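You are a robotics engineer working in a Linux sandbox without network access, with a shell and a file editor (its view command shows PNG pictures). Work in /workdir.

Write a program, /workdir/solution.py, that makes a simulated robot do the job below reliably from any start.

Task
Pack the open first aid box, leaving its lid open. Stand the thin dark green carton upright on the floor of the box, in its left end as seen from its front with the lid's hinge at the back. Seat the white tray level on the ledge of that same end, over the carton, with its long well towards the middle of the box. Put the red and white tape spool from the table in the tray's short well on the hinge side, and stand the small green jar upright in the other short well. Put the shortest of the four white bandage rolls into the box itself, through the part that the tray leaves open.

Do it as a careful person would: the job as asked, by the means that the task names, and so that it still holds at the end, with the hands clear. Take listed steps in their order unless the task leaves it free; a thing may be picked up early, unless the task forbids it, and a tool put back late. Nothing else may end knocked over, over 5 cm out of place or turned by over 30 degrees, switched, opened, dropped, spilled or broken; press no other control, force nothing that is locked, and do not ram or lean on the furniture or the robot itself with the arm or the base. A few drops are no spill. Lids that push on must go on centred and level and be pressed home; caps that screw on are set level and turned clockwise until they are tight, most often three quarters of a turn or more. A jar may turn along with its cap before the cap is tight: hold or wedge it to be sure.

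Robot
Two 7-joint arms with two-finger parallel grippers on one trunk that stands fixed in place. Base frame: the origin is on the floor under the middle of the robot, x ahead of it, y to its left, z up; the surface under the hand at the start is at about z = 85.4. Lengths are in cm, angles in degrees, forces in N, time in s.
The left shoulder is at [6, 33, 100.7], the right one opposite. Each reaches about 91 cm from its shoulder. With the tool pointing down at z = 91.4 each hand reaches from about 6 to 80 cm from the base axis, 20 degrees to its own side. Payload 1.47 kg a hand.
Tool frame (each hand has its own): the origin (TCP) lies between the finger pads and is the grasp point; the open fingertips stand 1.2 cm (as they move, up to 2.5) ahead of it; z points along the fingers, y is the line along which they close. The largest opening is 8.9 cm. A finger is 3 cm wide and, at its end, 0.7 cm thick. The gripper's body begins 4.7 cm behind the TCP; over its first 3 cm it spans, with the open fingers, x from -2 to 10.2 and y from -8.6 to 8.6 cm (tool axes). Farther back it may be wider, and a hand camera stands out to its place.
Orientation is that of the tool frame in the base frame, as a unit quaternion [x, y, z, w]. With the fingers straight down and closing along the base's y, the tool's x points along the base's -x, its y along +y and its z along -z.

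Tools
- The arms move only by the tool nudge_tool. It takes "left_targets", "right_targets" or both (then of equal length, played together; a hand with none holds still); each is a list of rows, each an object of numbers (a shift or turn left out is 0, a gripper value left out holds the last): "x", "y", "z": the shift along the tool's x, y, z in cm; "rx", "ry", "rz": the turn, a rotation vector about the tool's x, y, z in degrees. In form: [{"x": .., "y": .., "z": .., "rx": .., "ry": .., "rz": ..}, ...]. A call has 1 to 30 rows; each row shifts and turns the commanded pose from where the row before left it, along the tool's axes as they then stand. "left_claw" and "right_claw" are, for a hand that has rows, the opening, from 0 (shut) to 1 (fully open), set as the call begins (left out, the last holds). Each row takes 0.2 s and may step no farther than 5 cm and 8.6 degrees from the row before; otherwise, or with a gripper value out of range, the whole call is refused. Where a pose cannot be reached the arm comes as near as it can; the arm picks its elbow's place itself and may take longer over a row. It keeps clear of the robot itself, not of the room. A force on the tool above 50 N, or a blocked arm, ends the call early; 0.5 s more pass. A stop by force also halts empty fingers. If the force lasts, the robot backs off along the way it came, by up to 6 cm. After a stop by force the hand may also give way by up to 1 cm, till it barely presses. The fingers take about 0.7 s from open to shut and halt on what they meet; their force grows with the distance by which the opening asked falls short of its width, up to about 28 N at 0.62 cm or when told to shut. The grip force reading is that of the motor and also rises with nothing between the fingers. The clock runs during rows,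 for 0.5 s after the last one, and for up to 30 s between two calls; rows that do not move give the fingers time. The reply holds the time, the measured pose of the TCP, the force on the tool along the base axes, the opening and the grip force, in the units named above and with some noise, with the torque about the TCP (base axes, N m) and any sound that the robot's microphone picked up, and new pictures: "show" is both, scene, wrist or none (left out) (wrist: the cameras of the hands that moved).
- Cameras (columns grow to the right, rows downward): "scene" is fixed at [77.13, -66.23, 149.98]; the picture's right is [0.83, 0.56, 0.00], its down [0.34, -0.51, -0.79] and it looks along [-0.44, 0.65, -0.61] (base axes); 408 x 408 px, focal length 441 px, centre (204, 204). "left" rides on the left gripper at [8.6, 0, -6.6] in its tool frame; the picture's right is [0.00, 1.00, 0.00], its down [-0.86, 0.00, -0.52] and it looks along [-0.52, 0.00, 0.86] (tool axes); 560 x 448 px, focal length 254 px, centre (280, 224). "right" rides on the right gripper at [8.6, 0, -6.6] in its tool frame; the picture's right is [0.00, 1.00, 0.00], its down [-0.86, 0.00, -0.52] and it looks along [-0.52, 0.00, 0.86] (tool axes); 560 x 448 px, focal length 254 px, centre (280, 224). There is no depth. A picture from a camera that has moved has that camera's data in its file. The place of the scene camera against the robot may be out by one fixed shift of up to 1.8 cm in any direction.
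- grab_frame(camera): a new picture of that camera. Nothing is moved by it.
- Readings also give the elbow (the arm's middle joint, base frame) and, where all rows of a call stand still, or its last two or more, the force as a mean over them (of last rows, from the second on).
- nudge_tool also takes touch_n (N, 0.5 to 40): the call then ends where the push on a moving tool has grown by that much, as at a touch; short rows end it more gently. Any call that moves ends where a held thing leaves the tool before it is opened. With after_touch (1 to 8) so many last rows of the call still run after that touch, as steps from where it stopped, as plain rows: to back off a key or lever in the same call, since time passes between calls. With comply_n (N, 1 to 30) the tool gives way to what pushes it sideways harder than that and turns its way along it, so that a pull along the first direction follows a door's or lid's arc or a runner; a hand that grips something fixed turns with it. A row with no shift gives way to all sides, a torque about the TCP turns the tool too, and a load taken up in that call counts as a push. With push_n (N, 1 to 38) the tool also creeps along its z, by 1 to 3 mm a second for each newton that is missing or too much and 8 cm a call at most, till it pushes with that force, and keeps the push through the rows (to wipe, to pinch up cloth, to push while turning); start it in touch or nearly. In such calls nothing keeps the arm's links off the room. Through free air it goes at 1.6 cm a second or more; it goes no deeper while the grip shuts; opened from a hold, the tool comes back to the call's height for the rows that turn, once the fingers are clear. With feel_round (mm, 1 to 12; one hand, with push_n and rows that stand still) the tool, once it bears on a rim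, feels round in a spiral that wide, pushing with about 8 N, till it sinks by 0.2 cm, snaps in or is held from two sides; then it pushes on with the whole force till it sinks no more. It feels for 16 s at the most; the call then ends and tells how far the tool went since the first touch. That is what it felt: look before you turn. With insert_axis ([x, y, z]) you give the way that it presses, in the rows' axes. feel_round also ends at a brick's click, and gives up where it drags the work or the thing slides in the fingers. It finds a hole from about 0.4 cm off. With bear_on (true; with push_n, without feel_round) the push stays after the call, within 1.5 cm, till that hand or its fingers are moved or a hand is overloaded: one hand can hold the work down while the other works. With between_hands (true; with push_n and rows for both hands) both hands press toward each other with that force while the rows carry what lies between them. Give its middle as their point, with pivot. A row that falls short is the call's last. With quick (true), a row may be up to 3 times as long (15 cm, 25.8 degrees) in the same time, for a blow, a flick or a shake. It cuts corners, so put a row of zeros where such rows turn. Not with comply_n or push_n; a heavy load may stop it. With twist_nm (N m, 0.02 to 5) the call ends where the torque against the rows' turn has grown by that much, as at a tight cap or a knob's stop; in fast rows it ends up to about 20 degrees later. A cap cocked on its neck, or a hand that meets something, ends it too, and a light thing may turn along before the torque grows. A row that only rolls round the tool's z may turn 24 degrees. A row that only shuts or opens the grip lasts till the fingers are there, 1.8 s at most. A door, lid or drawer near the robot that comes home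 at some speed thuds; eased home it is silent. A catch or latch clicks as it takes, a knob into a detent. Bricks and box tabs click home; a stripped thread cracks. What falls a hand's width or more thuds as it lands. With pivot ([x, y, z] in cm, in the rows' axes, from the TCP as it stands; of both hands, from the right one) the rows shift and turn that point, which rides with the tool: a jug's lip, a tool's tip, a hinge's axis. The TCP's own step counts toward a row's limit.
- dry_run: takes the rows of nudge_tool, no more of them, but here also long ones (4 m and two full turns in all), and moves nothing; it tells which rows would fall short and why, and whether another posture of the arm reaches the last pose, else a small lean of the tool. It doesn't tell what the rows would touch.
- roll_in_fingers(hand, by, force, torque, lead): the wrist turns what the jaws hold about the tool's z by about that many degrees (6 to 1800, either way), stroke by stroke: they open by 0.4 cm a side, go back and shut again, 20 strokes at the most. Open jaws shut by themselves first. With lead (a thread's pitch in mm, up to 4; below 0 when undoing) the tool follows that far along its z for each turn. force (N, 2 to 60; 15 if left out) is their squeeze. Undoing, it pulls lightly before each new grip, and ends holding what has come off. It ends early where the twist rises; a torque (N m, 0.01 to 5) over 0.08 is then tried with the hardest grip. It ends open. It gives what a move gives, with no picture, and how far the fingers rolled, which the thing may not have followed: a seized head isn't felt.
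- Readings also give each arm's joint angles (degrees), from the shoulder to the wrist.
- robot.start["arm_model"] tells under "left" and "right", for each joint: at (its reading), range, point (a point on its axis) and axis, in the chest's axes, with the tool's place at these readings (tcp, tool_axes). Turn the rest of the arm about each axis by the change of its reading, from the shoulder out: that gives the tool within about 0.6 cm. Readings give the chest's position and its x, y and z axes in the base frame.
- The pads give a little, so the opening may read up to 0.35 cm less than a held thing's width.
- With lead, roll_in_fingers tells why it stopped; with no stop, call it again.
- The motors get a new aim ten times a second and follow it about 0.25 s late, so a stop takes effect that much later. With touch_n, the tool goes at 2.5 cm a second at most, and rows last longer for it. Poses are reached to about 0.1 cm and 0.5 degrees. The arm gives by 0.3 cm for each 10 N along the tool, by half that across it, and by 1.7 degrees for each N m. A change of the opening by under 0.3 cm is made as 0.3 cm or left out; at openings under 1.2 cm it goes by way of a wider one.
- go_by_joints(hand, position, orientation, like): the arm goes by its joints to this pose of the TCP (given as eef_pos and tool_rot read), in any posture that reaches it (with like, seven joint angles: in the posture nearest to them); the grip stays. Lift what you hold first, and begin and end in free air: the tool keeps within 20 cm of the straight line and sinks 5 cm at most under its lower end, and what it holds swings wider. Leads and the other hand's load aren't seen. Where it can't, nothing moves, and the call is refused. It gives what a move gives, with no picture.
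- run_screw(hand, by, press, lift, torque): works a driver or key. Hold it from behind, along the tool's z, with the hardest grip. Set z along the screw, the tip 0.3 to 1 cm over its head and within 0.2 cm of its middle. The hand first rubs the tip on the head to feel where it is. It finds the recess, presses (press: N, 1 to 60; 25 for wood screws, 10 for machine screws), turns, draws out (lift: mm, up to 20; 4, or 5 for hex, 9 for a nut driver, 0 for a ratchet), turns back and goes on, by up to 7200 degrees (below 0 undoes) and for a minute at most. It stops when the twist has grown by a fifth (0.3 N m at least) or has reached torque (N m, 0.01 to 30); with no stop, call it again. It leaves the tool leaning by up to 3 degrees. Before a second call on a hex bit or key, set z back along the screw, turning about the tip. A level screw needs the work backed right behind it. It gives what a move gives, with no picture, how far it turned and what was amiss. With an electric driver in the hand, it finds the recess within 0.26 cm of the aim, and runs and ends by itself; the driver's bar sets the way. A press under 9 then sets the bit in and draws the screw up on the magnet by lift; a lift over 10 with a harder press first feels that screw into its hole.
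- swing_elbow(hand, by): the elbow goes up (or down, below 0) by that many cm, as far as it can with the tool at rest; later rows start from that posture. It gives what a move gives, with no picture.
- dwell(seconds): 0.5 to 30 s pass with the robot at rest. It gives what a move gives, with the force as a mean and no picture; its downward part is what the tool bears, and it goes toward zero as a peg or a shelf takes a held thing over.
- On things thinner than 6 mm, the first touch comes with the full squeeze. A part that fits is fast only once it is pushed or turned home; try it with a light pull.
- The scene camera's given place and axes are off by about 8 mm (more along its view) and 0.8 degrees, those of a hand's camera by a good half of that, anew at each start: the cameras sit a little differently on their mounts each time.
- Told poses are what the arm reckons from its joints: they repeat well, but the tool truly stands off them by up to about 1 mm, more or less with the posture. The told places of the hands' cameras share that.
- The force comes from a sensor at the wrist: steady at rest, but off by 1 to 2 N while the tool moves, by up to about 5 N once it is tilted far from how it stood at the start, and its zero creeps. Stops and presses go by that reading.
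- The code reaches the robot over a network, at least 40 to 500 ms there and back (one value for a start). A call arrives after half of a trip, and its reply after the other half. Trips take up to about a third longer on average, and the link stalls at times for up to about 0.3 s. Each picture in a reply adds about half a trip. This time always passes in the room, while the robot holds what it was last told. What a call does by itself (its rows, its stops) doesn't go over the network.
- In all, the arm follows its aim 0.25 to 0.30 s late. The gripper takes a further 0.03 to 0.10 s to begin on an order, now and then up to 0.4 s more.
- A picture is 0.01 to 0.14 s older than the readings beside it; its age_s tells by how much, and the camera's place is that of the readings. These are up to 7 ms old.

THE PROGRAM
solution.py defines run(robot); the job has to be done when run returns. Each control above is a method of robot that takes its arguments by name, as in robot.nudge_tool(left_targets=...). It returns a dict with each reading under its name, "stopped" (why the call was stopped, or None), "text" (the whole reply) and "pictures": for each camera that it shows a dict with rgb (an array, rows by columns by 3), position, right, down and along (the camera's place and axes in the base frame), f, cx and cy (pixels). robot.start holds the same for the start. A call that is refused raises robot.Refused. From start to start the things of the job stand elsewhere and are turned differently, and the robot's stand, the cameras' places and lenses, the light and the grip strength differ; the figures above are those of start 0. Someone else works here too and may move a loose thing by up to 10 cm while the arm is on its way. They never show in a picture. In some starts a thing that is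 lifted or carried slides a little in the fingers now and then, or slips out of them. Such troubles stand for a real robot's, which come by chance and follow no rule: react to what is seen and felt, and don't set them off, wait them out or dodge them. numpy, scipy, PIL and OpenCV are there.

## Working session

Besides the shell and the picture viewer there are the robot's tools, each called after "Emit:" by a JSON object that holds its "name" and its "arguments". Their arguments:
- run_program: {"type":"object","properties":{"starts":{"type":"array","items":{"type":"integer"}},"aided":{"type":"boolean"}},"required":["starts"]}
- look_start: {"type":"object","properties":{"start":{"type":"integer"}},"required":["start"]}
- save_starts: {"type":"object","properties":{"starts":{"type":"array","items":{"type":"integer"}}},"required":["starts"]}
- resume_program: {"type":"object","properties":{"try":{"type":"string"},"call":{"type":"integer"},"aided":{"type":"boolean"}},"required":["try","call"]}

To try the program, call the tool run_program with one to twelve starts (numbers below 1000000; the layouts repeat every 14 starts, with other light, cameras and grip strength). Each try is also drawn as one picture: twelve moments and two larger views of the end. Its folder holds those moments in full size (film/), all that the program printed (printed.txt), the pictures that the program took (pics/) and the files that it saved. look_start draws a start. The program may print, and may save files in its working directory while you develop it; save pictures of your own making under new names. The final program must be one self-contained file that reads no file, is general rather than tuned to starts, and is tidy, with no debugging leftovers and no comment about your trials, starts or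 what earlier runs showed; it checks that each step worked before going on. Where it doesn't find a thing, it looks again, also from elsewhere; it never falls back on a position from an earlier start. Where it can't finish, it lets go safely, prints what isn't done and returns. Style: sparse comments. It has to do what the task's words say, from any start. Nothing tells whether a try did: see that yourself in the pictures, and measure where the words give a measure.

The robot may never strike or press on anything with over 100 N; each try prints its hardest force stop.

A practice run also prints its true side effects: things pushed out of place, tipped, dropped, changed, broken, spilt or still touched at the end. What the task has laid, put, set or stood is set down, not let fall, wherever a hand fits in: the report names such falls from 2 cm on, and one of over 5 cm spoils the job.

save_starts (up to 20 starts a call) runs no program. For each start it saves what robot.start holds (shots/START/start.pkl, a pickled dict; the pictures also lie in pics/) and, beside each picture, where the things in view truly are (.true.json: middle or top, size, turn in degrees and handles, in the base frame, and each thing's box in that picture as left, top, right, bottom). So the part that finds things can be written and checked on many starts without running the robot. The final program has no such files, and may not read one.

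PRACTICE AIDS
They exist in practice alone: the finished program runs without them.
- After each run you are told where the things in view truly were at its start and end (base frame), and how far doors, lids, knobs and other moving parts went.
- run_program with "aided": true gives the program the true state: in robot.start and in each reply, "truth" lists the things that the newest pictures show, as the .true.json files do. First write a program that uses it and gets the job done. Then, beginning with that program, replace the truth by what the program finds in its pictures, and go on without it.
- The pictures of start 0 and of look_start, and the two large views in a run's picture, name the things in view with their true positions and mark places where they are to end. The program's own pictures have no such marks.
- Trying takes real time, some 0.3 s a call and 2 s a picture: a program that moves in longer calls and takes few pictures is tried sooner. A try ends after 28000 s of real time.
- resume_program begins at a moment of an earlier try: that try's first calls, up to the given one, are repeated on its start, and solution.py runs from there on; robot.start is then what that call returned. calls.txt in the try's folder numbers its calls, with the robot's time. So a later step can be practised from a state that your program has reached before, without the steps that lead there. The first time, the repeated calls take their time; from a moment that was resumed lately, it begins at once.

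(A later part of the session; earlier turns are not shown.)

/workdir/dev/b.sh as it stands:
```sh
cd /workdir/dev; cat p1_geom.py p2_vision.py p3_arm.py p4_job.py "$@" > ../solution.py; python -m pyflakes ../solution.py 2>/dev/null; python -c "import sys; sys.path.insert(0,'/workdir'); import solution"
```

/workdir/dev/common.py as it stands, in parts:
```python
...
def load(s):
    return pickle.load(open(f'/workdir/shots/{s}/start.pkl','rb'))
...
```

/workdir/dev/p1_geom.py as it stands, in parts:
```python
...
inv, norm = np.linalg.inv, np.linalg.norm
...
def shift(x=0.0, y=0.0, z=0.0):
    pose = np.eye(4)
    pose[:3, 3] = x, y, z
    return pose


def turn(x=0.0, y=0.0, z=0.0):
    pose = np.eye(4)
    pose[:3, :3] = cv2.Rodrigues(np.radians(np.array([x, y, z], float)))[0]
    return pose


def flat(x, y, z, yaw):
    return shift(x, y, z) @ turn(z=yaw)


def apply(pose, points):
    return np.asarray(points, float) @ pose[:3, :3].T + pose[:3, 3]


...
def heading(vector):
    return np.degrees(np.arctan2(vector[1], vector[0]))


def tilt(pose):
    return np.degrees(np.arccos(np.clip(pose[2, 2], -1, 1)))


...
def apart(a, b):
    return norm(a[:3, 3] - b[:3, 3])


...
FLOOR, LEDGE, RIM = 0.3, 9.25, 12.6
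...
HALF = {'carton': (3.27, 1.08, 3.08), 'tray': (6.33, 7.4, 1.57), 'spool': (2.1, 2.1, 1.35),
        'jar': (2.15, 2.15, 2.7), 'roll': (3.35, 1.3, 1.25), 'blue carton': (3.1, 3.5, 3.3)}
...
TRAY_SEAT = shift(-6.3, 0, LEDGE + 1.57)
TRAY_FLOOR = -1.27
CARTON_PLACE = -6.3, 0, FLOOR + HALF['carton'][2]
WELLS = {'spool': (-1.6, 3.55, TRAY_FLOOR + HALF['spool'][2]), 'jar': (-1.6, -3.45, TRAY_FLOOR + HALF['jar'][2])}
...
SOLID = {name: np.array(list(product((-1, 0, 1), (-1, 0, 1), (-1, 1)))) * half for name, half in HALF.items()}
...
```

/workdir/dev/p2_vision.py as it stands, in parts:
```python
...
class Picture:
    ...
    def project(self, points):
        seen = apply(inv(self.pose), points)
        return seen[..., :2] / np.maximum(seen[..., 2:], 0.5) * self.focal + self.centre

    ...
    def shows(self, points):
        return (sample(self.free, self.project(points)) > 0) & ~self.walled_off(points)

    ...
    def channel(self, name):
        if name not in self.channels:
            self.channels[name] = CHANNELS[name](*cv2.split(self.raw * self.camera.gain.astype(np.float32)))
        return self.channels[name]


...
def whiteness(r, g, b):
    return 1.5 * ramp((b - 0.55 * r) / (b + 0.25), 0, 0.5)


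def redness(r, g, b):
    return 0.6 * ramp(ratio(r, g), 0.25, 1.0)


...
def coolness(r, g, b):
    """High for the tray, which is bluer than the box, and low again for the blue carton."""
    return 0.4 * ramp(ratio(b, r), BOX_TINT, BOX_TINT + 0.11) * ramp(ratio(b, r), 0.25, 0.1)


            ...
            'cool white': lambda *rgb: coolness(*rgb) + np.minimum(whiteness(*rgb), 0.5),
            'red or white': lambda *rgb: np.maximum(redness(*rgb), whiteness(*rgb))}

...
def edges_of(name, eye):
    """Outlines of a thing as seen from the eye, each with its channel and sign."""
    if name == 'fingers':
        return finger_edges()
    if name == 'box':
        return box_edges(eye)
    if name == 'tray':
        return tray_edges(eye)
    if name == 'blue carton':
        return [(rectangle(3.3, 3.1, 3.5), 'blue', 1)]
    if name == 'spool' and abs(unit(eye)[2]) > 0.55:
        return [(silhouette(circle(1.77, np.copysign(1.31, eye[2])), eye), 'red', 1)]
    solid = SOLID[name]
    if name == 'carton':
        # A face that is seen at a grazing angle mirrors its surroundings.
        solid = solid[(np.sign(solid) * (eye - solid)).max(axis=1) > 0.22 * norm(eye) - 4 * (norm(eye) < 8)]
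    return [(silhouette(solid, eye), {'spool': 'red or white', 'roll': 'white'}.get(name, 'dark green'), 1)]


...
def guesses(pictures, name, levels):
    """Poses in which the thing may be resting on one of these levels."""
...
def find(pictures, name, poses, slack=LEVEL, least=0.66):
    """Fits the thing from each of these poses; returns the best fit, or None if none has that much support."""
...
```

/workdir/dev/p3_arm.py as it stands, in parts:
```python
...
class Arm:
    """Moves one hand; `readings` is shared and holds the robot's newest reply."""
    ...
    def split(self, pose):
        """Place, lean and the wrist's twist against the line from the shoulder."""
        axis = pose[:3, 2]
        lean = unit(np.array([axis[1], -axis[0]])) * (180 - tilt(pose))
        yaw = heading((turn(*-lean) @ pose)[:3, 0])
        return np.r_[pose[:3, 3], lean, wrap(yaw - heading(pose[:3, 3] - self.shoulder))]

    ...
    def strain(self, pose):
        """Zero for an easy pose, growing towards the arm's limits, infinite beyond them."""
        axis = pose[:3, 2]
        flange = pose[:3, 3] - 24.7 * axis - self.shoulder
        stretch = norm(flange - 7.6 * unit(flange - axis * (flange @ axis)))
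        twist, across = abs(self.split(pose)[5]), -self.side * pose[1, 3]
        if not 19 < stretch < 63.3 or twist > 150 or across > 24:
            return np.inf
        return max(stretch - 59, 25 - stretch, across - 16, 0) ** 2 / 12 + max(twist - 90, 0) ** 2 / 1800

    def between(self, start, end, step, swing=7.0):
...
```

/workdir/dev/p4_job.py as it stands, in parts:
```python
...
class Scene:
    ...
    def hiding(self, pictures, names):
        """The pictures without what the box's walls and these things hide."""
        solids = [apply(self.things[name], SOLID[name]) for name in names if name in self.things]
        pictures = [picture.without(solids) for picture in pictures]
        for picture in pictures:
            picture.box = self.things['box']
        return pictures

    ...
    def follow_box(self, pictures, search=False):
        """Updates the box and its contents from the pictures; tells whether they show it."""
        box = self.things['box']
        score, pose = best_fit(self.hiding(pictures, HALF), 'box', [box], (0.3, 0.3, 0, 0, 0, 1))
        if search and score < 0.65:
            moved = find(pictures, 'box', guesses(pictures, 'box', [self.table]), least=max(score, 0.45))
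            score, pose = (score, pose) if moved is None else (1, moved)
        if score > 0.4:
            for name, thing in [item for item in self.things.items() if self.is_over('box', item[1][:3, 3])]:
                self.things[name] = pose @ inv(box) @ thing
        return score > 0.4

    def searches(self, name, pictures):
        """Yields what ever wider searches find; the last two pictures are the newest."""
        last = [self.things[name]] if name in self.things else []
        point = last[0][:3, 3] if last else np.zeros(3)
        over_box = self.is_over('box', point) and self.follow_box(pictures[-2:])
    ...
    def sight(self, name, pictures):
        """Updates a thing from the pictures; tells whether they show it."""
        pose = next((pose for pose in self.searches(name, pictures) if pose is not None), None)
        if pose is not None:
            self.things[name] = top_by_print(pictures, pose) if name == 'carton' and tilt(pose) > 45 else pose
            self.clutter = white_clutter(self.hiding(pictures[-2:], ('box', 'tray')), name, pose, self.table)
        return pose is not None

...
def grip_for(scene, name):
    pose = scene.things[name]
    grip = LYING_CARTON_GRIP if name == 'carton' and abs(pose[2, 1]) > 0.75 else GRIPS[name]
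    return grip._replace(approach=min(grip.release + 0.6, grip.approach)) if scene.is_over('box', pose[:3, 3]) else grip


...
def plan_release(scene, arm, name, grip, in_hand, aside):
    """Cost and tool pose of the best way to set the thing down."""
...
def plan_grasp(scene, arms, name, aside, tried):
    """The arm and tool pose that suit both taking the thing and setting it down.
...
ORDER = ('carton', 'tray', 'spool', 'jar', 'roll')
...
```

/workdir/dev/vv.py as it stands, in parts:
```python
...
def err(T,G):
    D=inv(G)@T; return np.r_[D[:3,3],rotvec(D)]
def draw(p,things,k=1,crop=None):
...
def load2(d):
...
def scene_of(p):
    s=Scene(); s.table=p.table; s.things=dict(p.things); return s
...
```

View /workdir/dev/v/a.png

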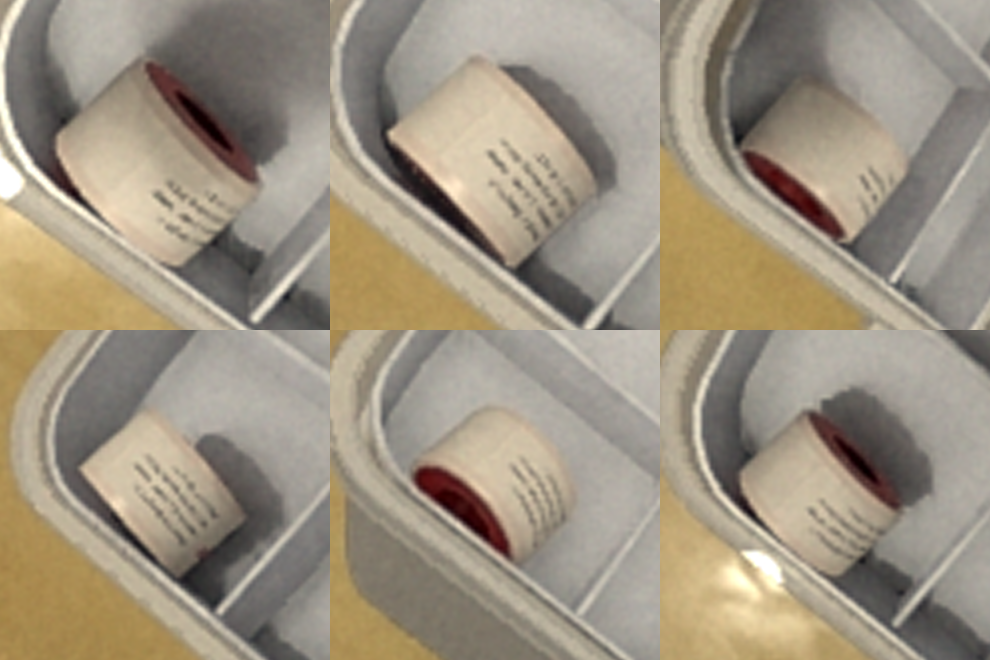

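```bash
cd /workdir/dev; python - <<'E'
s=open('p2_vision.py').read()
s=s.replace("""            'red or white': lambda *rgb: np.maximum(redness(*rgb), whiteness(*rgb))}""","""            'red or cream': lambda *rgb: np.maximum(redness(*rgb), np.minimum(whiteness(*rgb), 0.5) - coolness(*rgb))}""")
s=s.replace("'spool': 'red or white'","'spool': 'red or cream'")
open('p2_vision.py','w').write(s)
s=open('p3_arm.py').read()
s=s.replace("""        twist, across = abs(self.split(pose)[5]), -self.side * pose[1, 3]
        if not 19 < stretch < 63.3 or twist > 150 or across > 24:
            return np.inf
        return max(stretch - 59, 25 - stretch, across - 16, 0) ** 2 / 12 + max(twist - 90, 0) ** 2 / 1800
""","""        twist = abs(self.split(pose)[5])
        across = max(-self.side * pose[1, 3] - 16, (-self.side * heading(flange) - 60) / 1.5)
        if not 19 < stretch < 63.3 or twist > 150 or across > 8:
            return np.inf
        return max(stretch - 59, 25 - stretch, across, 0) ** 2 / 12 + max(twist - 90, 0) ** 2 / 1800
""")
open('p3_arm.py','w').write(s)
s=open('p4_job.py').read()
s=s.replace("""                self.things[name] = pose @ inv(box) @ thing
        return score > 0.4
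""","""                self.things[name] = pose @ inv(box) @ thing
        if score > 0.4 and len(pictures) > 1:
            pictures = self.hiding(pictures, ORDER)
            pose = find(pictures, 'blue carton', guesses(pictures, 'blue carton', [self.table + FLOOR]))
            self.things.update({} if pose is None else {'blue carton': pose})
        return score > 0.4
""")
open('p4_job.py','w').write(s)
E
cat > t22.py <<'E'
from vv import *
ps=load2('012_start45')
c=shift(52,1.3,96.8)
for k in (71,73,75):
    s=scene_of(ps[69]); t=time.time(); r=s.sight('spool',ps[69:k]); T=s.things['spool']; print(k,r,T[:3,3],T[:3,2],time.time()-t, err(s.things['blue carton'],ps[k].P['blue carton']))
    if r: G=T
ims=[]
for i in range(69,75):
    im=draw(ps[i],[('spool',G)] if 'G' in globals() else [],3,(c,200)); ch=np.clip(ps[i].channel('red or cream')*400,0,255).astype('u1'); u=ps[i].project(c[:3,3])
    ims.append(np.vstack([im,cv2.cvtColor(cv2.resize(cv2.getRectSubPix(ch,(67,67),tuple(u)),(200,200)),8)]))
cv2.imwrite('v/a.png',np.hstack(ims)[...,::-1])
E
python t22.py
```

```text
71 False [56.66  1.11 96.  ] [-0. -0.  1.] 0.9862065315246582 [ -2.21   0.38   0.03   0.     0.   172.79]
73 True [51.84  1.41 96.82] [ 0.98 -0.11 -0.13] 2.422865867614746 [  -0.03   -0.14    0.03   -0.     -0.   -179.35]
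75 True [51.99  1.34 96.75] [ 0.97 -0.23  0.  ] 1.0725982189178467 [ -0.14  -0.1    0.03   0.     0.   179.84]
```

View /workdir/dev/v/a.png

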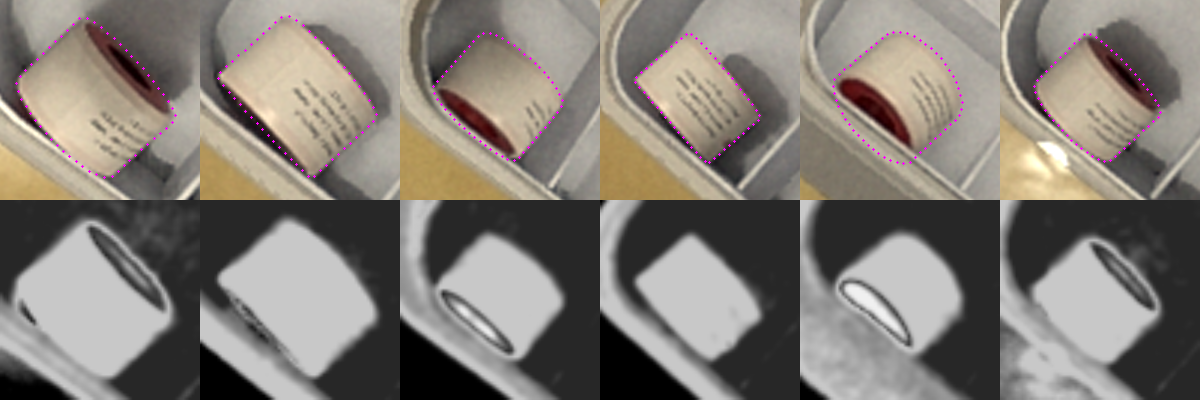

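```bash
cd /workdir/dev; python - <<'E'
s=open('p2_vision.py').read()
s=s.replace("np.maximum(redness(*rgb), np.minimum(whiteness(*rgb), 0.5) - coolness(*rgb))}","np.minimum(3 * redness(*rgb) + whiteness(*rgb), 0.5) - coolness(*rgb)}")
open('p2_vision.py','w').write(s)
E
python t22.py; cat mock.py | head -30; cat > t23.py <<'E'
from vv import *
class Rb: pass
st=pickle.load(open('/workdir/shots/0/start.pkl','rb')); rb=Rb(); rb.start=st
arms=[Arm(rb,n,dict(st)) for n in('right','left')]
R=np.random.default_rng(int(sys.argv[1]))
for d in sys.argv[2:]:
    ps=load2(d); T0=ps[9].things
    for name in('carton','spool','jar'):
        for where in ('table','front','back','long'):
            if name=='carton' and where!='table': continue
            res=''
            for k in range(4):
                s=scene_of(ps[9]); s.spots={n:T0[n][:2,3] for n in ORDER if n in T0 and ORDER.index(n)<=ORDER.index(name)}
                B=s.things['box']
                if name!='carton':
                    s.things['tray']=B@TRAY_SEAT; s.things['carton']=B@shift(*CARTON_PLACE)
                if name=='jar': s.things['spool']=s.things['tray']@shift(*WELLS['spool'])
                yaw=R.uniform(0,360)
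                if where=='table': P=flat(*T0[name][:2,3]+R.uniform(-3,3,2),s.table+HALF[name][1],yaw)@turn(x=90)
                else:
                    if name=='jar' and where=='back': continue
                    x,y={'front':(-1.6,-3.5),'back':(-1.6,3.5),'long':(4.4,R.uniform(-4,4))}[where]
                    if where=='long': P=s.things['tray']@(flat(x,y,TRAY_FLOOR+2.1,90) if name=='spool' else flat(x,y,2.6,0))@turn(x=90)
                    else: P=s.things['tray']@flat(x+R.uniform(-1.3,1.3),y+R.uniform(-.8,.8),TRAY_FLOOR+2.1,yaw)@turn(x=90)
                s.things[name]=P; t=time.time(); pl=plan_grasp(s,arms,name,True,[])
                if pl is None: res+=' ----'; continue
                c,tool=plan_release(s,pl[0],name,grip_for(s,name),inv(pl[1])@P,True)
                res+=f' {pl[0].name[0]}{180-tilt(pl[1]):.0f}>{tilt(tool@inv(pl[1])@P):.0f}({time.time()-t:.0f}s)'
            print(d,name,where,res,flush=True)
E
(python t23.py 1 013_start45 011_start31 > /tmp/a.txt 2>&1 & python t23.py 2 011_start34 011_start36 >/tmp/b.txt 2>&1; wait); cat /tmp/a.txt /tmp/b.txt
```

```text
71 False [56.66  1.11 96.  ] [-0. -0.  1.] 0.9310519695281982 [ -2.21   0.38   0.03   0.     0.   172.79]
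73 False [56.66  1.08 96.  ] [-0. -0.  1.] 2.251086473464966 [  -0.03   -0.14    0.03   -0.     -0.   -179.35]
75 True [52.    1.34 96.75] [ 0.97 -0.24  0.  ] 0.9709765911102295 [ -0.14  -0.1    0.03   0.     0.   179.84]
import sys,time,copy,os; sys.path.insert(0,'/workdir')
from solution import *
import common
class Mock:
    class Refused(Exception): pass
    def __init__(s,n):
        s.start=common.load(n); s.start['truth']=list(common.truth(n).values()); s.r=copy.deepcopy(s.start); s.r['stopped']=None
        s.A={h:Arm(s,h,s.r) for h in('left','right')}
    def set(s,h,T):
        if s.A[h].strain(T)==np.inf: print('STRAIN',h,s.A[h].split(T).round())
        s.r[h+'_eef_pos']=list(T[:3,3]); s.r[h+'_tool_rot']=list(Rotation.from_matrix(T[:3,:3]).as_quat())
    def nudge_tool(s,**k):
        for h in s.A:
            if h+'_claw' in k:
                w=k[h+'_claw']*8.9; s.r[h+'_gripper_width']=w+.6*(w<8); s.r[h+'_finger_force']=15
            for r in k.get(h+'_targets',[]):
                v=np.array([r.get(a,0) for a in('x','y','z','rx','ry','rz')]); assert norm(v[:3])<5 and norm(v[3:])<8.6
                s.set(h,s.A[h].pose@shift(*v[:3])@turn(*v[3:])); s.r['time']+=.2
        s.r['time']+=.6
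        return dict(s.r)
    def go_by_joints(s,hand,position,orientation,like): s.r[hand+'_eef_pos']=position; s.r[hand+'_tool_rot']=orientation; return dict(s.r)
    def grab_frame(s,camera): return dict(truth=[],pictures={})
os.chdir('/tmp')
for n in range(14):
    m=Mock(n); t=time.time(); run(m); print('\nstart',n,m.r['time'],time.time()-t)
013_start45 carton table  l45>0(1s) r45>0(0s) l36>0(1s) r36>0(1s)
013_start45 spool table  r36>0(0s) r45>180(0s) r45>0(0s) r36>0(0s)
013_start45 spool front  r36>0(0s) r45>0(0s) r45>180(0s) r0>90(0s)
013_start45 spool back  r45>180(0s) l45>0(0s) r45>0(0s) r45>0(0s)
013_start45 spool long  r45>0(0s) r45>0(0s) r45>0(0s) r45>0(0s)
013_start45 jar table  r0>90(0s) r36>0(1s) r45>0(0s) r45>0(0s)
013_start45 jar front  l45>0(2s) l45>0(1s) r27>90(1s) r45>0(0s)
013_start45 jar back 
013_start45 jar long  r54>0(1s) r45>0(0s) r45>0(0s) r54>0(1s)
011_start31 carton table  l36>0(1s) r18>90(0s) r36>0(0s) l36>0(1s)
011_start31 spool table  r45>180(0s) r45>180(0s) r36>180(0s) r45>180(0s)
011_start31 spool front  r45>0(0s) r45>0(0s) r54>180(0s) r0>90(0s)
011_start31 spool back  r45>180(0s) r45>180(0s) l54>180(0s) r45>0(0s)
011_start31 spool long  r36>0(0s) r45>0(0s) r45>0(0s) r36>0(0s)
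011_start31 jar table  r36>0(1s) r36>0(0s) r45>0(0s) r45>0(1s)
011_start31 jar front  l45>0(1s) r45>0(0s) r45>0(1s) r45>0(0s)
011_start31 jar back 
011_start31 jar long  r45>0(0s) r45>0(1s) r45>0(0s) r45>0(0s)
011_start34 carton table  l45>0(0s) r45>0(1s) r45>0(1s) r36>90(1s)
011_start34 spool table  r45>180(0s) r45>0(0s) r45>180(0s) r45>180(1s)
011_start34 spool front  r45>0(0s) r45>0(0s) l45>0(0s) r45>180(0s)
011_start34 spool back  l45>0(0s) r45>180(0s) r45>0(0s) l45>0(0s)
011_start34 spool long  r45>0(0s) r45>0(0s) r45>0(0s) r45>0(0s)
011_start34 jar table  r45>0(1s) r45>0(0s) r45>0(1s) r45>0(1s)
011_start34 jar front  r45>0(0s) r45>0(0s) r18>90(0s) r45>0(0s)
011_start34 jar back 
011_start34 jar long  r45>0(0s) r45>0(0s) r45>0(0s) r45>0(0s)
011_start36 carton table  l36>0(1s) l36>0(1s) l36>0(1s) l9>90(0s)
011_start36 spool table  l36>0(1s) r45>180(0s) r45>180(0s) r45>0(0s)
011_start36 spool front  r45>180(0s) r45>0(0s) l45>0(0s) l36>180(1s)
011_start36 spool back  r45>0(0s) r45>0(0s) r45>180(0s) r45>180(0s)
011_start36 spool long  r45>0(0s) r45>0(0s) r36>0(0s) r45>0(0s)
011_start36 jar table  r45>0(0s) r45>0(0s) r45>0(1s) r36>0(1s)
011_start36 jar front  r45>90(0s) l36>0(1s) r36>90(1s) l36>0(1s)
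011_start36 jar back 
011_start36 jar long  r45>0(0s) r45>0(0s) r45>0(0s) r45>0(0s)
```

```bash
cd /workdir/dev; cat > mode.py <<'E'
_RANGE=dict(carton=(0,16),tray=(1,15),spool=(0,16),jar=(0,12),roll=(0,12))
_MODES=dict(carton=['topple'],spool=['topple','route','route','hover'],jar=['topple','topple','route','route','hover']); _NEED=['tray']
E
sh b.sh dbg.py drop.py mode.py
```

```text
(no output)
```

Emit:
{"name": "run_program", "arguments": {"starts": [45,48,49,50,51,52], "aided": true}}

```text
start 45: the program ran to its end; ended at 1277 s after 650 calls; force stops 0; side effects: tape tipped; picture: runs/014_start45/film.png
truly, at the start (base frame, cm): dark green carton middle [37.5, 9.2, 88.3], turned -62.0 degrees; left end of the first aid box top [57.5, -0.6, 85.5], turned -95.0 degrees; white tray middle [31.1, -7.6, 86.8], turned 36.0 degrees; first aid box ledge top [57.5, -0.5, 94.4], turned -95.0 degrees; tape spool middle [46.2, -31.8, 86.6], turned -75.0 degrees; tray's back well top [27.7, -5.7, 85.5], turned 36.0 degrees; green balm jar middle [35.3, -22.8, 87.7], turned -95.0 degrees; tray's front well top [31.8, -11.4, 85.5], turned 36.0 degrees; short bandage roll middle [60.1, -32.3, 86.5]; first aid box middle [57.2, -6.8, 91.5], turned -95.0 degrees; balm jar lid middle [35.3, -22.8, 89.9], turned -95.0 degrees; red latch middle [73.0, -8.2, 113.4], turned to -20.0 degrees (shut 0.0, open 80.0); white tape cover middle [46.2, -31.8, 86.6], turned -75.0 degrees; first aid box lid middle [72.4, -8.2, 104.5], turned to 115.0 degrees (shut 0.0, open 115.0); light blue carton middle [59.1, -9.2, 88.8], turned -94.0 degrees; red carrying handle middle [72.5, -8.2, 101.7], turned to 0.0 degrees (shut 0.0, open 90.0)
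truly, at the end (base frame, cm): dark green carton middle [55.9, 3.8, 88.6], turned 173.0 degrees; white tray middle [55.9, 4.1, 96.0], turned -97.0 degrees; first aid box ledge top [55.8, 3.8, 94.4], turned -97.0 degrees; tape spool middle [51.3, 4.1, 96.8], turned -168.0 degrees; tray's back well top [59.5, 5.3, 94.7], turned -97.0 degrees; green balm jar middle [35.3, -22.9, 87.7], turned 154.0 degrees; tray's front well top [52.6, 6.1, 94.7], turned -97.0 degrees; short bandage roll middle [60.1, -32.3, 86.5]; first aid box middle [55.4, -2.5, 91.5], turned -97.0 degrees; balm jar lid middle [35.3, -22.9, 89.9], turned 154.0 degrees; gauze packet middle [52.7, -44.2, 85.7]; bandage roll middle [55.3, -35.2, 86.4]; white tape cover middle [51.3, 4.1, 96.8], turned -168.0 degrees
truly, parts that move: red latch turns from 0 (shut) to 80 (open) degrees: -20 at the start, -20.1 to -20 on the way, -20.1 at the end; first aid box lid turns from 0 (shut) to 115 (open) degrees: 115 at the start, 115 to 115 on the way, 115 at the end; red carrying handle turns from 0 (shut) to 90 (open) degrees: 0 at the start, 0 to 0.5 on the way, 0.5 at the end
DROP carton topple [-15.4 -22.6   6.5]
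carton: dropped for the test
DROP spool route [-7.8 -0.9 16.7]
spool: dropped for the test
spool: the fingers met something on the way down
spool: the fingers met something on the way down
spool: the fingers met something on the way down
spool: the fingers met something on the way down
spool: it is not between the fingers
spool: the fingers met something on the way down
spool: the fingers met something on the way down
FAILED the spool could not be packed
FAILED the jar could not be packed
spool: the fingers met something on the way down
spool: the fingers met something on the way down
spool: the fingers met something on the way down
spool: the fingers met something on the way down
spool: the fingers met something on the way down
spool: the fingers met something on the way down
spool: the fingers met something on the way down
spool: the fingers met something on the way down
FAILED the spool could not be packed
FAILED the jar could not be packed
The box is packed.
time 1276.5

start 48: the program ran to its end; ended at 730 s after 468 calls; force stops 0; side effects: lozenge carton tipped; balm jar tipped; tape tipped; balm jar was dropped, not set down; picture: runs/014_start48/film.png
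truly, at the start (base frame, cm): dark green carton middle [37.7, 18.4, 87.5], turned 1.0 degrees; left end of the first aid box top [59.9, 8.0, 84.7], turned -90.0 degrees; white tray middle [38.1, 5.0, 86.0], turned 177.0 degrees; first aid box ledge top [59.9, 8.1, 93.7], turned -90.0 degrees; tape spool middle [51.5, -24.2, 85.8], turned -70.0 degrees; tray's back well top [39.5, 1.4, 84.7], turned 177.0 degrees; green balm jar middle [39.9, -16.2, 86.9], turned -90.0 degrees; tray's front well top [39.9, 8.4, 84.7], turned 177.0 degrees; short bandage roll middle [65.4, -23.4, 85.7]; first aid box middle [60.2, 1.8, 90.7], turned -90.0 degrees; balm jar lid middle [39.9, -16.2, 89.1], turned -90.0 degrees; white tape cover middle [51.5, -24.2, 85.8], turned -70.0 degrees; red latch middle [76.1, 1.8, 112.6], turned to -20.0 degrees (shut 0.0, open 80.0); light blue carton middle [62.4, -0.5, 88.0], turned -89.0 degrees; first aid box lid middle [75.5, 1.8, 103.7], turned to 115.0 degrees (shut 0.0, open 115.0); red carrying handle middle [75.6, 1.8, 100.9], turned to 0.0 degrees (shut 0.0, open 90.0)
truly, at the end (base frame, cm): dark green carton middle [62.9, 5.9, 85.8], turned -175.0 degrees; left end of the first aid box top [59.9, 8.0, 84.7], turned -90.0 degrees; white tray middle [59.9, 8.0, 95.2], turned -90.0 degrees; first aid box ledge top [59.9, 8.1, 93.7], turned -90.0 degrees; tape spool middle [63.6, 9.6, 95.3], turned 51.0 degrees; tray's back well top [63.4, 9.7, 93.9], turned -90.0 degrees; green balm jar middle [76.9, 65.2, 1.5], turned -170.0 degrees; tray's front well top [56.4, 9.6, 93.9], turned -90.0 degrees; short bandage roll middle [65.4, -23.4, 85.7]; first aid box middle [60.3, 1.8, 90.7], turned -90.0 degrees; gauze packet middle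 [59.2, -35.9, 84.9]; bandage roll middle [60.9, -26.7, 85.7]
truly, parts that move: red latch turns from 0 (shut) to 80 (open) degrees: -20 at the start, -20 to -20 on the way, -20 at the end; first aid box lid turns from 0 (shut) to 115 (open) degrees: 115 at the start, 115 to 115 on the way, 115 at the end; red carrying handle turns from 0 (shut) to 90 (open) degrees: 0 at the start, 0 to 0.1 on the way, 0.1 at the end
DROP carton topple [-14.8 -23.7   6.5]
carton: dropped for the test
carton: it slipped out of the fingers
carton: the hand cannot get at it
carton: the hand cannot get at it
carton: the hand cannot get at it
carton: the hand cannot get at it
carton: the hand cannot get at it
carton: the hand cannot get at it
FAILED the carton could not be packed
DROP spool topple [26.  -7.9  4.8]
spool: dropped for the test
DROP jar route [ -7.8 -12.2  17.5]
jar: dropped for the test
jar: it was not found
jar: it was not found
jar: it was not found
FAILED the jar could not be packed
jar: it was not found
jar: it was not found
jar: it was not found
FAILED the jar could not be packed
The box is packed.
time 730.3

start 49: the program ran to its end; ended at 417 s after 212 calls; force stops 0; side effects: balm jar tipped; tape tipped; picture: runs/014_start49/film.png
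truly, at the start (base frame, cm): dark green carton middle [38.2, 13.3, 89.0], turned -96.0 degrees; left end of the first aid box top [56.1, 1.5, 86.2], turned -96.0 degrees; white tray middle [30.5, 2.4, 87.4], turned -82.0 degrees; first aid box ledge top [56.1, 1.6, 95.1], turned -96.0 degrees; tape spool middle [44.4, -29.5, 87.2], turned -76.0 degrees; tray's back well top [33.8, 4.5, 86.2], turned -82.0 degrees; green balm jar middle [33.7, -20.4, 88.4], turned -96.0 degrees; tray's front well top [26.8, 3.5, 86.2], turned -82.0 degrees; short bandage roll middle [58.3, -30.2, 87.1]; first aid box middle [55.8, -4.7, 92.1], turned -96.0 degrees; balm jar lid middle [33.7, -20.4, 90.6], turned -96.0 degrees; red latch middle [71.5, -6.3, 114.0], turned to -20.0 degrees (shut 0.0, open 80.0); light blue carton middle [57.7, -7.1, 89.5], turned -95.0 degrees; first aid box lid middle [70.9, -6.3, 105.1], turned to 115.0 degrees (shut 0.0, open 115.0); white tape cover middle [44.4, -29.5, 87.2], turned -76.0 degrees; red carrying handle middle [71.0, -6.3, 102.3], turned to 0.0 degrees (shut 0.0, open 90.0)
truly, at the end (base frame, cm): dark green carton middle [56.1, 1.5, 89.3], turned 154.0 degrees; white tray middle [56.1, 1.5, 96.6], turned -96.0 degrees; first aid box ledge top [56.2, 1.6, 95.1], turned -96.0 degrees; tape spool middle [59.8, 2.7, 96.7], turned -101.0 degrees; tray's back well top [59.7, 2.8, 95.4], turned -96.0 degrees; green balm jar middle [30.7, 2.4, 88.0], turned -31.0 degrees; tray's front well top [52.8, 3.4, 95.4], turned -96.0 degrees; short bandage roll middle [58.3, -30.2, 87.1]; first aid box middle [55.8, -4.7, 92.1], turned -96.0 degrees; gauze packet middle [50.8, -42.0, 86.4]; bandage roll middle [53.5, -33.0, 87.1]
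truly, parts that move: red latch turns from 0 (shut) to 80 (open) degrees: -20 at the start, -20 to -20 on the way, -20 at the end; first aid box lid turns from 0 (shut) to 115 (open) degrees: 115 at the start, 115 to 115 on the way, 115 at the end; red carrying handle turns from 0 (shut) to 90 (open) degrees: 0 at the start, 0 to 0.1 on the way, 0.1 at the end
DROP carton topple [-14.7 -20.7   6.5]
carton: dropped for the test
DROP spool route [ -7.8 -10.2  16.7]
spool: dropped for the test
DROP jar route [ -7.7 -11.6  17.7]
jar: dropped for the test
jar: the arm fell short
FAILED the arm fell short
jar: the arm fell short
FAILED the arm fell short
The box is packed.
time 417.4

start 50: the program ran to its end; ended at 515 s after 228 calls; force stops 0; side effects: tape was dropped, not set down; tape spool was let fall 4 cm into its place; picture: runs/014_start50/film.png
truly, at the start (base frame, cm): dark green carton middle [38.6, 21.0, 87.2], turned -98.0 degrees; left end of the first aid box top [57.9, 12.5, 84.4], turned -83.0 degrees; white tray middle [36.5, 7.8, 85.6], turned -16.0 degrees; first aid box ledge top [57.9, 12.6, 93.3], turned -83.0 degrees; tape spool middle [53.5, -20.4, 85.4], turned -63.0 degrees; tray's back well top [35.9, 11.6, 84.4], turned -16.0 degrees; green balm jar middle [41.0, -13.9, 86.6], turned -83.0 degrees; tray's front well top [34.0, 4.9, 84.4], turned -16.0 degrees; short bandage roll middle [67.2, -18.0, 85.4]; first aid box middle [59.0, 6.4, 90.4], turned -83.0 degrees; balm jar lid middle [41.0, -13.9, 88.8], turned -83.0 degrees; white tape cover middle [53.5, -20.4, 85.5], turned -63.0 degrees; bandage roll middle [63.1, -21.8, 85.3]; light blue carton middle [61.4, 4.4, 87.7], turned -82.0 degrees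; red latch middle [74.7, 8.3, 112.3], turned to -20.0 degrees (shut 0.0, open 80.0)
truly, at the end (base frame, cm): dark green carton middle [58.0, 12.5, 87.5], turned -13.0 degrees; left end of the first aid box top [58.0, 12.5, 84.4], turned -83.0 degrees; white tray middle [58.0, 12.4, 94.8], turned -83.0 degrees; first aid box ledge top [57.9, 12.6, 93.3], turned -83.0 degrees; tape spool middle [60.6, 14.6, 94.9], turned 22.0 degrees; tray's back well top [61.2, 14.4, 93.6], turned -83.0 degrees; green balm jar middle [54.4, 13.6, 96.1], turned 94.0 degrees; tray's front well top [54.3, 13.5, 93.6], turned -83.0 degrees; short bandage roll middle [67.2, -18.0, 85.4]; first aid box middle [59.0, 6.4, 90.4], turned -83.0 degrees; balm jar lid middle [54.4, 13.6, 98.3], turned 94.0 degrees; white tape cover middle [60.6, 14.6, 95.0], turned 22.0 degrees; gauze packet middle [62.5, -31.2, 84.6]; bandage roll middle [63.1, -21.8, 85.3]
truly, parts that move: red latch turns from 0 (shut) to 80 (open) degrees: -20 at the start, -20 to -20 on the way, -20 at the end; first aid box lid turns from 0 (shut) to 115 (open) degrees: 115 at the start, 115 to 115 on the way, 115 at the end; red carrying handle turns from 0 (shut) to 90 (open) degrees: 0 at the start, 0 to 0.1 on the way, 0.1 at the end
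DROP carton topple [-16.6 -20.    6.5]
carton: dropped for the test
tray: it slipped out of the fingers
DROP spool hover [-8.2  2.9 16. ]
spool: dropped for the test
DROP jar route [ -7.7 -13.6  17.8]
jar: dropped for the test
jar: it slipped out of the fingers
jar: it slipped out of the fingers
The box is packed.
time 515.3

start 51: the program ran to its end; ended at 960 s after 572 calls; force stops 0; side effects: balm jar tipped; tape is still touched; tape was dropped, not set down; picture: runs/014_start51/film.png
truly, at the start (base frame, cm): dark green carton middle [36.1, 19.5, 87.5], turned 30.0 degrees; left end of the first aid box top [56.7, 6.0, 84.7], turned -95.0 degrees; white tray middle [27.5, 6.0, 85.9], turned 146.0 degrees; first aid box ledge top [56.7, 6.1, 93.6], turned -95.0 degrees; tape spool middle [45.4, -25.2, 85.7], turned -75.0 degrees; tray's back well top [26.9, 2.2, 84.7], turned 146.0 degrees; green balm jar middle [34.6, -16.2, 86.9], turned -95.0 degrees; tray's front well top [30.8, 8.0, 84.7], turned 146.0 degrees; short bandage roll middle [59.4, -25.7, 85.7]; first aid box middle [56.5, -0.2, 90.7], turned -95.0 degrees; balm jar lid middle [34.6, -16.2, 89.1], turned -95.0 degrees; red latch middle [72.2, -1.6, 112.6], turned to -20.0 degrees (shut 0.0, open 80.0); first aid box lid middle [71.6, -1.6, 103.6], turned to 115.0 degrees (shut 0.0, open 115.0); red carrying handle middle [71.7, -1.6, 100.9], turned to 0.0 degrees (shut 0.0, open 90.0); light blue carton middle [58.4, -2.6, 88.0], turned -94.0 degrees
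truly, at the end (base frame, cm): dark green carton middle [56.7, 6.1, 87.8], turned 155.0 degrees; white tray middle [56.8, 6.0, 95.1], turned -95.0 degrees; first aid box ledge top [56.7, 6.1, 93.6], turned -95.0 degrees; tape spool middle [14.1, 9.7, 75.3], turned 106.0 degrees; tray's back well top [60.4, 7.3, 93.9], turned -95.0 degrees; green balm jar middle [29.3, -12.6, 86.5], turned -176.0 degrees; tray's front well top [53.4, 7.9, 93.9], turned -95.0 degrees; short bandage roll middle [59.4, -25.7, 85.7]; first aid box middle [56.5, -0.2, 90.7], turned -95.0 degrees; gauze packet middle [52.0, -37.6, 84.9]; bandage roll middle [54.6, -28.6, 85.6]; balm jar lid middle [29.1, -10.4, 86.3], turned -176.0 degrees; bandage roll middle [64.8, -41.5, 85.6]
truly, parts that move: red latch turns from 0 (shut) to 80 (open) degrees: -20 at the start, -20 to -20 on the way, -20 at the end; first aid box lid turns from 0 (shut) to 115 (open) degrees: 115 at the start, 115 to 115 on the way, 115 at the end; red carrying handle turns from 0 (shut) to 90 (open) degrees: 0 at the start, 0 to 0.1 on the way, 0.1 at the end
DROP carton topple [-16.8 -21.    6.6]
carton: dropped for the test
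tray: it is no longer where it was seen
DROP spool route [-7.7 -7.7 16.7]
spool: dropped for the test
spool: it is no longer where it was seen
spool: it was not found
spool: it was not found
spool: it was not found
FAILED the spool could not be packed
DROP jar topple [ 17.6 -20.9   6.1]
jar: dropped for the test
jar: the arm fell short
jar: the arm fell short
jar: the arm fell short
jar: the arm fell short
jar: the arm fell short
jar: the arm fell short
jar: the arm fell short
jar: the arm fell short
FAILED the jar could not be packed
spool: it was not found
spool: it was not found
spool: it was not found
FAILED the spool could not be packed
jar: the arm fell short
jar: the arm fell short
jar: the arm fell short
jar: the arm fell short
jar: the arm fell short
jar: the arm fell short
jar: the arm fell short
jar: the arm fell short
jar: the arm fell short
FAILED the jar could not be packed
The box is packed.
time 960.3

start 52: the program ran to its end; ended at 533 s after 273 calls; force stops 0; side effects: lozenge carton tipped; tape tipped; picture: runs/014_start52/film.png
truly, at the start (base frame, cm): dark green carton middle [38.1, 14.2, 88.3], turned -103.0 degrees; left end of the first aid box top [59.2, 4.8, 85.5], turned -90.0 degrees; white tray middle [30.5, -4.5, 86.8], turned 10.0 degrees; first aid box ledge top [59.2, 4.9, 94.5], turned -90.0 degrees; tape spool middle [50.7, -27.4, 86.6], turned -70.0 degrees; tray's back well top [28.3, -1.3, 85.5], turned 10.0 degrees; green balm jar middle [39.1, -19.4, 87.7], turned -90.0 degrees; tray's front well top [29.5, -8.2, 85.5], turned 10.0 degrees; short bandage roll middle [64.7, -26.6, 86.5]; first aid box middle [59.5, -1.4, 91.5], turned -90.0 degrees; balm jar lid middle [39.1, -19.4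, 89.9], turned -90.0 degrees; red latch middle [75.3, -1.4, 113.4], turned to -20.0 degrees (shut 0.0, open 80.0); white tape cover middle [50.7, -27.4, 86.6], turned -70.0 degrees; first aid box lid middle [74.7, -1.4, 104.5], turned to 115.0 degrees (shut 0.0, open 115.0); light blue carton middle [61.6, -3.7, 88.8], turned -89.0 degrees; red carrying handle middle [74.8, -1.5, 101.7], turned to 0.0 degrees (shut 0.0, open 90.0)
truly, at the end (base frame, cm): dark green carton middle [38.3, 14.0, 86.3], turned -151.0 degrees; white tray middle [59.1, 4.7, 96.0], turned -90.0 degrees; first aid box ledge top [59.2, 4.9, 94.5], turned -90.0 degrees; tape spool middle [62.8, 6.5, 96.1], turned -37.0 degrees; tray's back well top [62.6, 6.3, 94.7], turned -90.0 degrees; green balm jar middle [55.8, 6.7, 97.2], turned -93.0 degrees; tray's front well top [55.6, 6.3, 94.7], turned -90.0 degrees; short bandage roll middle [64.7, -26.6, 86.5]; first aid box middle [59.5, -1.4, 91.5], turned -90.0 degrees; bandage roll middle [60.2, -29.9, 86.4]; balm jar lid middle [55.8, 6.7, 99.4], turned -93.0 degrees
truly, parts that move: red latch turns from 0 (shut) to 80 (open) degrees: -20 at the start, -20 to -20 on the way, -20 at the end; first aid box lid turns from 0 (shut) to 115 (open) degrees: 115 at the start, 115 to 115 on the way, 115 at the end; red carrying handle turns from 0 (shut) to 90 (open) degrees: 0 at the start, 0 to 0.1 on the way, 0.1 at the end
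DROP carton topple [-16.3 -22.6   6.6]
carton: dropped for the test
carton: it is no longer where it was seen
FAILED the carton could not be packed
DROP spool route [ -7.8 -10.2  16.7]
spool: dropped for the test
DROP jar route [-7.7 -3.4 17.7]
jar: dropped for the test
The box is packed.
time 532.5
```

```bash
cd /workdir/dev; cat > t24.py <<'E'
import glob,re,os,numpy as np
tot=0
for d in sorted(glob.glob('/workdir/runs/0*')):
    if not os.path.exists(d+'/dbg.txt'): continue
    L=open(d+'/dbg.txt').read().split('\n'); P=open(d+'/printed.txt').read()
    sl=re.findall(r'(\w+): it (?:slipped|is not betw)',P); tot+=sum('] pick' in l for l in L)
    if not sl: continue
    drops='DROP' in P
    for i,l in enumerate(L):
        if '] pick' in l:
            n=re.search(r"\('(\w+)",l)[1]; p=np.array(eval(re.search(r"'(\[.*?\])",l)[1])); j=i+1
            while j<len(L) and 'let go' not in L[j]: j+=1
            seg=L[i+1:j]
            if n in sl and j<len(L) and (any('left the' in s or 'STOP' in s and 'forc' not in s for s in seg) or not drops and sum('go_above' in s for s in seg)<2):
                q=np.array(eval(re.search(r"(\[.*?\])",L[j])[1])); nx=[s for s in L[j:] if 'sight' in s][0]
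                print(d[-11:],n,'dz %.1f dxy %.1f'%(q[2]-p[2],np.linalg.norm((q-p)[:2])),[s.split()[3] if 'cpu' in s else 'S' for s in seg],nx[-22:])
print(tot)
E
python t24.py; grep -c "slipped" ../runs/0*/printed.txt | grep -v ":0"
```

```text
010_start28 jar dz 10.4 dxy 0.2 [] 7] yaw -1.0 tilt 0.0')
011_start33 carton dz 14.7 dxy 22.7 [] 1] yaw 86.3 tilt 0.0')
011_start33 tray dz 15.1 dxy 24.7 [] ght ('tray', 2, False)
011_start35 carton dz 11.7 dxy 0.1 [] t ('carton', 2, False)
011_start39 spool dz 14.6 dxy 0.2 [] ht ('spool', 2, False)
011_start39 spool dz -0.2 dxy 3.2 ['go_above'] 6] yaw -0.6 tilt 0.0')
011_start41 carton dz 8.9 dxy 0.1 [] ] yaw 128.8 tilt 0.0')
014_start48 carton dz 14.6 dxy 25.7 ['S'] ] yaw 89.2 tilt 90.0')
014_start50 tray dz 14.8 dxy 0.1 ['S'] ] yaw -16.1 tilt 0.0')
014_start50 jar dz 8.1 dxy 5.9 ['S'] 8] yaw -1.2 tilt 0.0')
014_start50 jar dz 7.0 dxy 0.1 ['S'] 78] yaw 0.8 tilt 0.0')
195
../runs/008_start1/printed.txt:1
../runs/008_start4/printed.txt:2
../runs/009_start21/printed.txt:2
../runs/010_start28/printed.txt:2
../runs/011_start33/printed.txt:2
../runs/011_start35/printed.txt:1
../runs/011_start39/printed.txt:1
../runs/011_start41/printed.txt:1
../runs/012_start42/printed.txt:1
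../runs/012_start43/printed.txt:1
../runs/012_start46/printed.txt:2
../runs/014_start48/printed.txt:1
../runs/014_start50/printed.txt:3
```

```bash
cd /workdir/runs; f(){ sed -E 's/ cpu[0-9.]+//' | grep -v "STOP.*forc" | cut -c1-130; }; echo 52; sed -n 7,32p 014_start52/dbg.txt | f; echo 49; grep -A12 "let go jar" 014_start49/dbg.txt | f | head -14; echo 51;  grep -A6 "let go jar" 014_start51/dbg.txt | f | head -5; grep -A8 "let go spool" 014_start51/dbg.txt | f | head -9
```

```text
52
[70s p12] pick ('carton', 'left', '[38.17, 14.17, 91.15] yaw -12.8 tilt 180.0', 2.15, 16.8)
   let go carton [37.39, 13.56, 94.24] yaw 23.8 tilt 147.8
[97s p16] sight ('carton', 2, '[34.42, 19.4, 86.34] yaw -158.5 tilt 90.0')
[100s p17] follow ('carton', '[34.41, 19.45, 86.34] yaw -158.7 tilt 90.0')
[117s p22] sight ('carton', 2, '[32.12, 10.55, 86.34] yaw -154.6 tilt 90.0')
[120s p23] follow ('carton', '[32.11, 10.64, 86.34] yaw -154.6 tilt 90.0')
[124s p24] follow ('carton', '[32.07, 10.68, 86.34] yaw -154.6 tilt 90.0')
[126s p24] pick ('carton', 'left', '[31.99, 10.82, 87.8] yaw -64.6 tilt 180.0', 6.53, 15.5)
[131s p24] go_above (True, '[37.91, 14.39, 87.86] yaw -40.0 tilt 180.0')
   let go carton [37.87, 14.34, 87.87] yaw -39.8 tilt 179.9
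[145s p26] sight ('carton', 2, '[38.22, 14.07, 86.34] yaw -129.9 tilt 90.0')
[149s p27] follow ('carton', '[38.18, 14.11, 86.34] yaw -129.5 tilt 90.0')
[152s p28] follow ('carton', '[38.17, 14.12, 86.34] yaw -129.7 tilt 90.0')
[154s p28] pick ('carton', 'left', '[37.99, 14.27, 87.8] yaw -39.9 tilt 180.0', 6.47, 15.4)
[158s p28] go_above (True, '[37.94, 14.37, 87.9] yaw -40.0 tilt 180.0')
   let go carton [37.98, 14.34, 87.93] yaw -40.1 tilt 179.8
[173s p30] sight ('carton', 2, '[38.25, 14.07, 86.34] yaw -130.5 tilt 90.0')
[176s p31] follow ('carton', '[38.25, 14.1, 86.34] yaw -130.1 tilt 90.0')
[180s p32] follow ('carton', '[38.19, 14.16, 86.34] yaw -130.3 tilt 90.0')
[182s p32] pick ('carton', 'left', '[38.02, 14.26, 87.8] yaw -40.5 tilt 180.0', 6.53, 14.6)
[186s p32] go_above (True, '[38.01, 14.31, 87.86] yaw -40.0 tilt 180.0')
   let go carton [38.1, 14.33, 87.88] yaw -40.0 tilt 179.9
[200s p34] sight ('carton', 2, '[38.35, 14.09, 86.34] yaw -130.5 tilt 90.0')
49
   let go jar [44.22, 4.26, 104.3] yaw -6.1 tilt 169.5
[335s p59] sight ('jar', 2, False)
[342s p61] sight ('jar', 4, '[43.87, -19.96, 87.85] yaw 112.5 tilt 92.7')
[349s p62] follow ('jar', '[43.96, -19.81, 87.85] yaw 116.9 tilt 92.7')
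[353s p63] follow ('jar', '[44.0, -19.81, 87.85] yaw 116.8 tilt 92.7')
[355s p63] pick ('jar', 'right', '[43.47, -20.13, 89.6] yaw 22.6 tilt 162.0', 4.24, 27.6)
[361s p63] go_above (True, '[30.37, 2.1, 89.67] yaw 60.0 tilt 164.7')
   let go jar [30.37, 2.11, 89.65] yaw 59.8 tilt 164.7
[376s p65] sight ('jar', 2, False)
[391s p67] sight ('tray', 2, '[56.19, 1.4, 96.47] yaw -95.7 tilt 0.6')
[391s p67] sight ('spool', 2, '[59.9, 2.62, 96.55] yaw 0.1 tilt 0.0')
[391s p67] sight ('jar', 2, False)
[398s p69] sight ('jar', 2, False)
51
   let go jar [33.58, -15.34, 91.24] yaw 102.7 tilt 131.9
[622s p142] sight ('tray', 2, '[56.79, 6.05, 94.95] yaw -95.0 tilt 0.5')
[622s p142] sight ('spool', 2, False)
[622s p142] sight ('jar', 2, False)
[629s p144] sight ('spool', 2, False)
   let go spool [48.38, 8.32, 102.87] yaw -5.9 tilt 159.8
[256s p45] sight ('spool', 2, False)
[263s p47] sight ('spool', 4, '[68.85, -59.31, 95.85] yaw 15.8 tilt 90.0')
[283s p52] sight ('spool', 2, False)
[288s p54] sight ('spool', 4, False)
[293s p56] sight ('spool', 6, False)
[301s p58] sight ('spool', 2, False)
[307s p60] sight ('spool', 2, False)
[312s p62] sight ('spool', 2, False)
```

```bash
cd /workdir/dev; cat > t22.py <<'E'
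from vv import *
ps=load2('014_start49')
ims=[]
for i,c in ((57,shift(43.9,-19.9,87.9)),(58,shift(43.9,-19.9,87.9)),(61,shift(43.9,-19.9,87.9)),(63,shift(30.7,2.4,88)),(64,shift(30.7,2.4,88))):
    ims.append(draw(ps[i],[],2,(c,240)))
print([t for t in ps[64].truth if 'jar' in t['name']])
for d in('014_start49','014_start48','014_start52','014_start50','013_start45'):
    ps=load2(d)
    for p in ps[::-1]:
        if 'tray' in p.things and 'spool' in p.P and p.P['spool'][2,3]>94 and 'look' in p.tag and apart(p.pose,p.P['spool'])<27 and p.shows(apply(p.P['spool'],SOLID['spool'])).all():
            print([(t['name'],t.get('tilt'),t['centre']) for t in p.truth if 'tape' in t['name']]); ims.append(draw(p,[],4,(p.P['spool'],240))); break
for d in('014_start49','014_start48','014_start52','014_start50','013_start45'):
    ps=load2(d)
    p=[p for p in ps if 'follow' in p.tag and apart(p.tool,p.things['spool'])<4][0]; ims.append(draw(p,[],2,(p.things['spool'],240)))
cv2.imwrite('v/a.png',np.vstack([np.hstack(ims[i:i+5]) for i in(0,5,10)])[...,::-1])
E
python t22.py
```

```text
[{'name': 'green balm jar', 'centre': [30.7, 2.4, 88.0], 'size': [4.3, 4.3, 5.0], 'yaw': -31.0, 'tilt': 96, 'foot_top_z': [85.5, 90.5]}, {'name': 'balm jar lid', 'centre': [29.5, 0.5, 87.7], 'size': [3.6, 3.6, 1.3], 'yaw': -31.0, 'tilt': 96, 'foot_top_z': [85.8, 89.7]}]
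[('tape spool', 180, [59.8, 2.7, 96.7]), ('white tape cover', 180, [59.8, 2.7, 96.7])]
[('tape spool', 180, [63.6, 9.6, 95.3]), ('white tape cover', 180, [63.6, 9.6, 95.3])]
[('tape spool', 180, [62.8, 6.5, 96.1]), ('white tape cover', 180, [62.8, 6.5, 96.1])]
[('tape spool', 0, [60.6, 14.6, 94.9]), ('white tape cover', 0, [60.6, 14.6, 95.0])]
[('tape spool', 0, [61.4, 0.7, 96.1]), ('white tape cover', 0, [61.4, 0.7, 96.1])]
```

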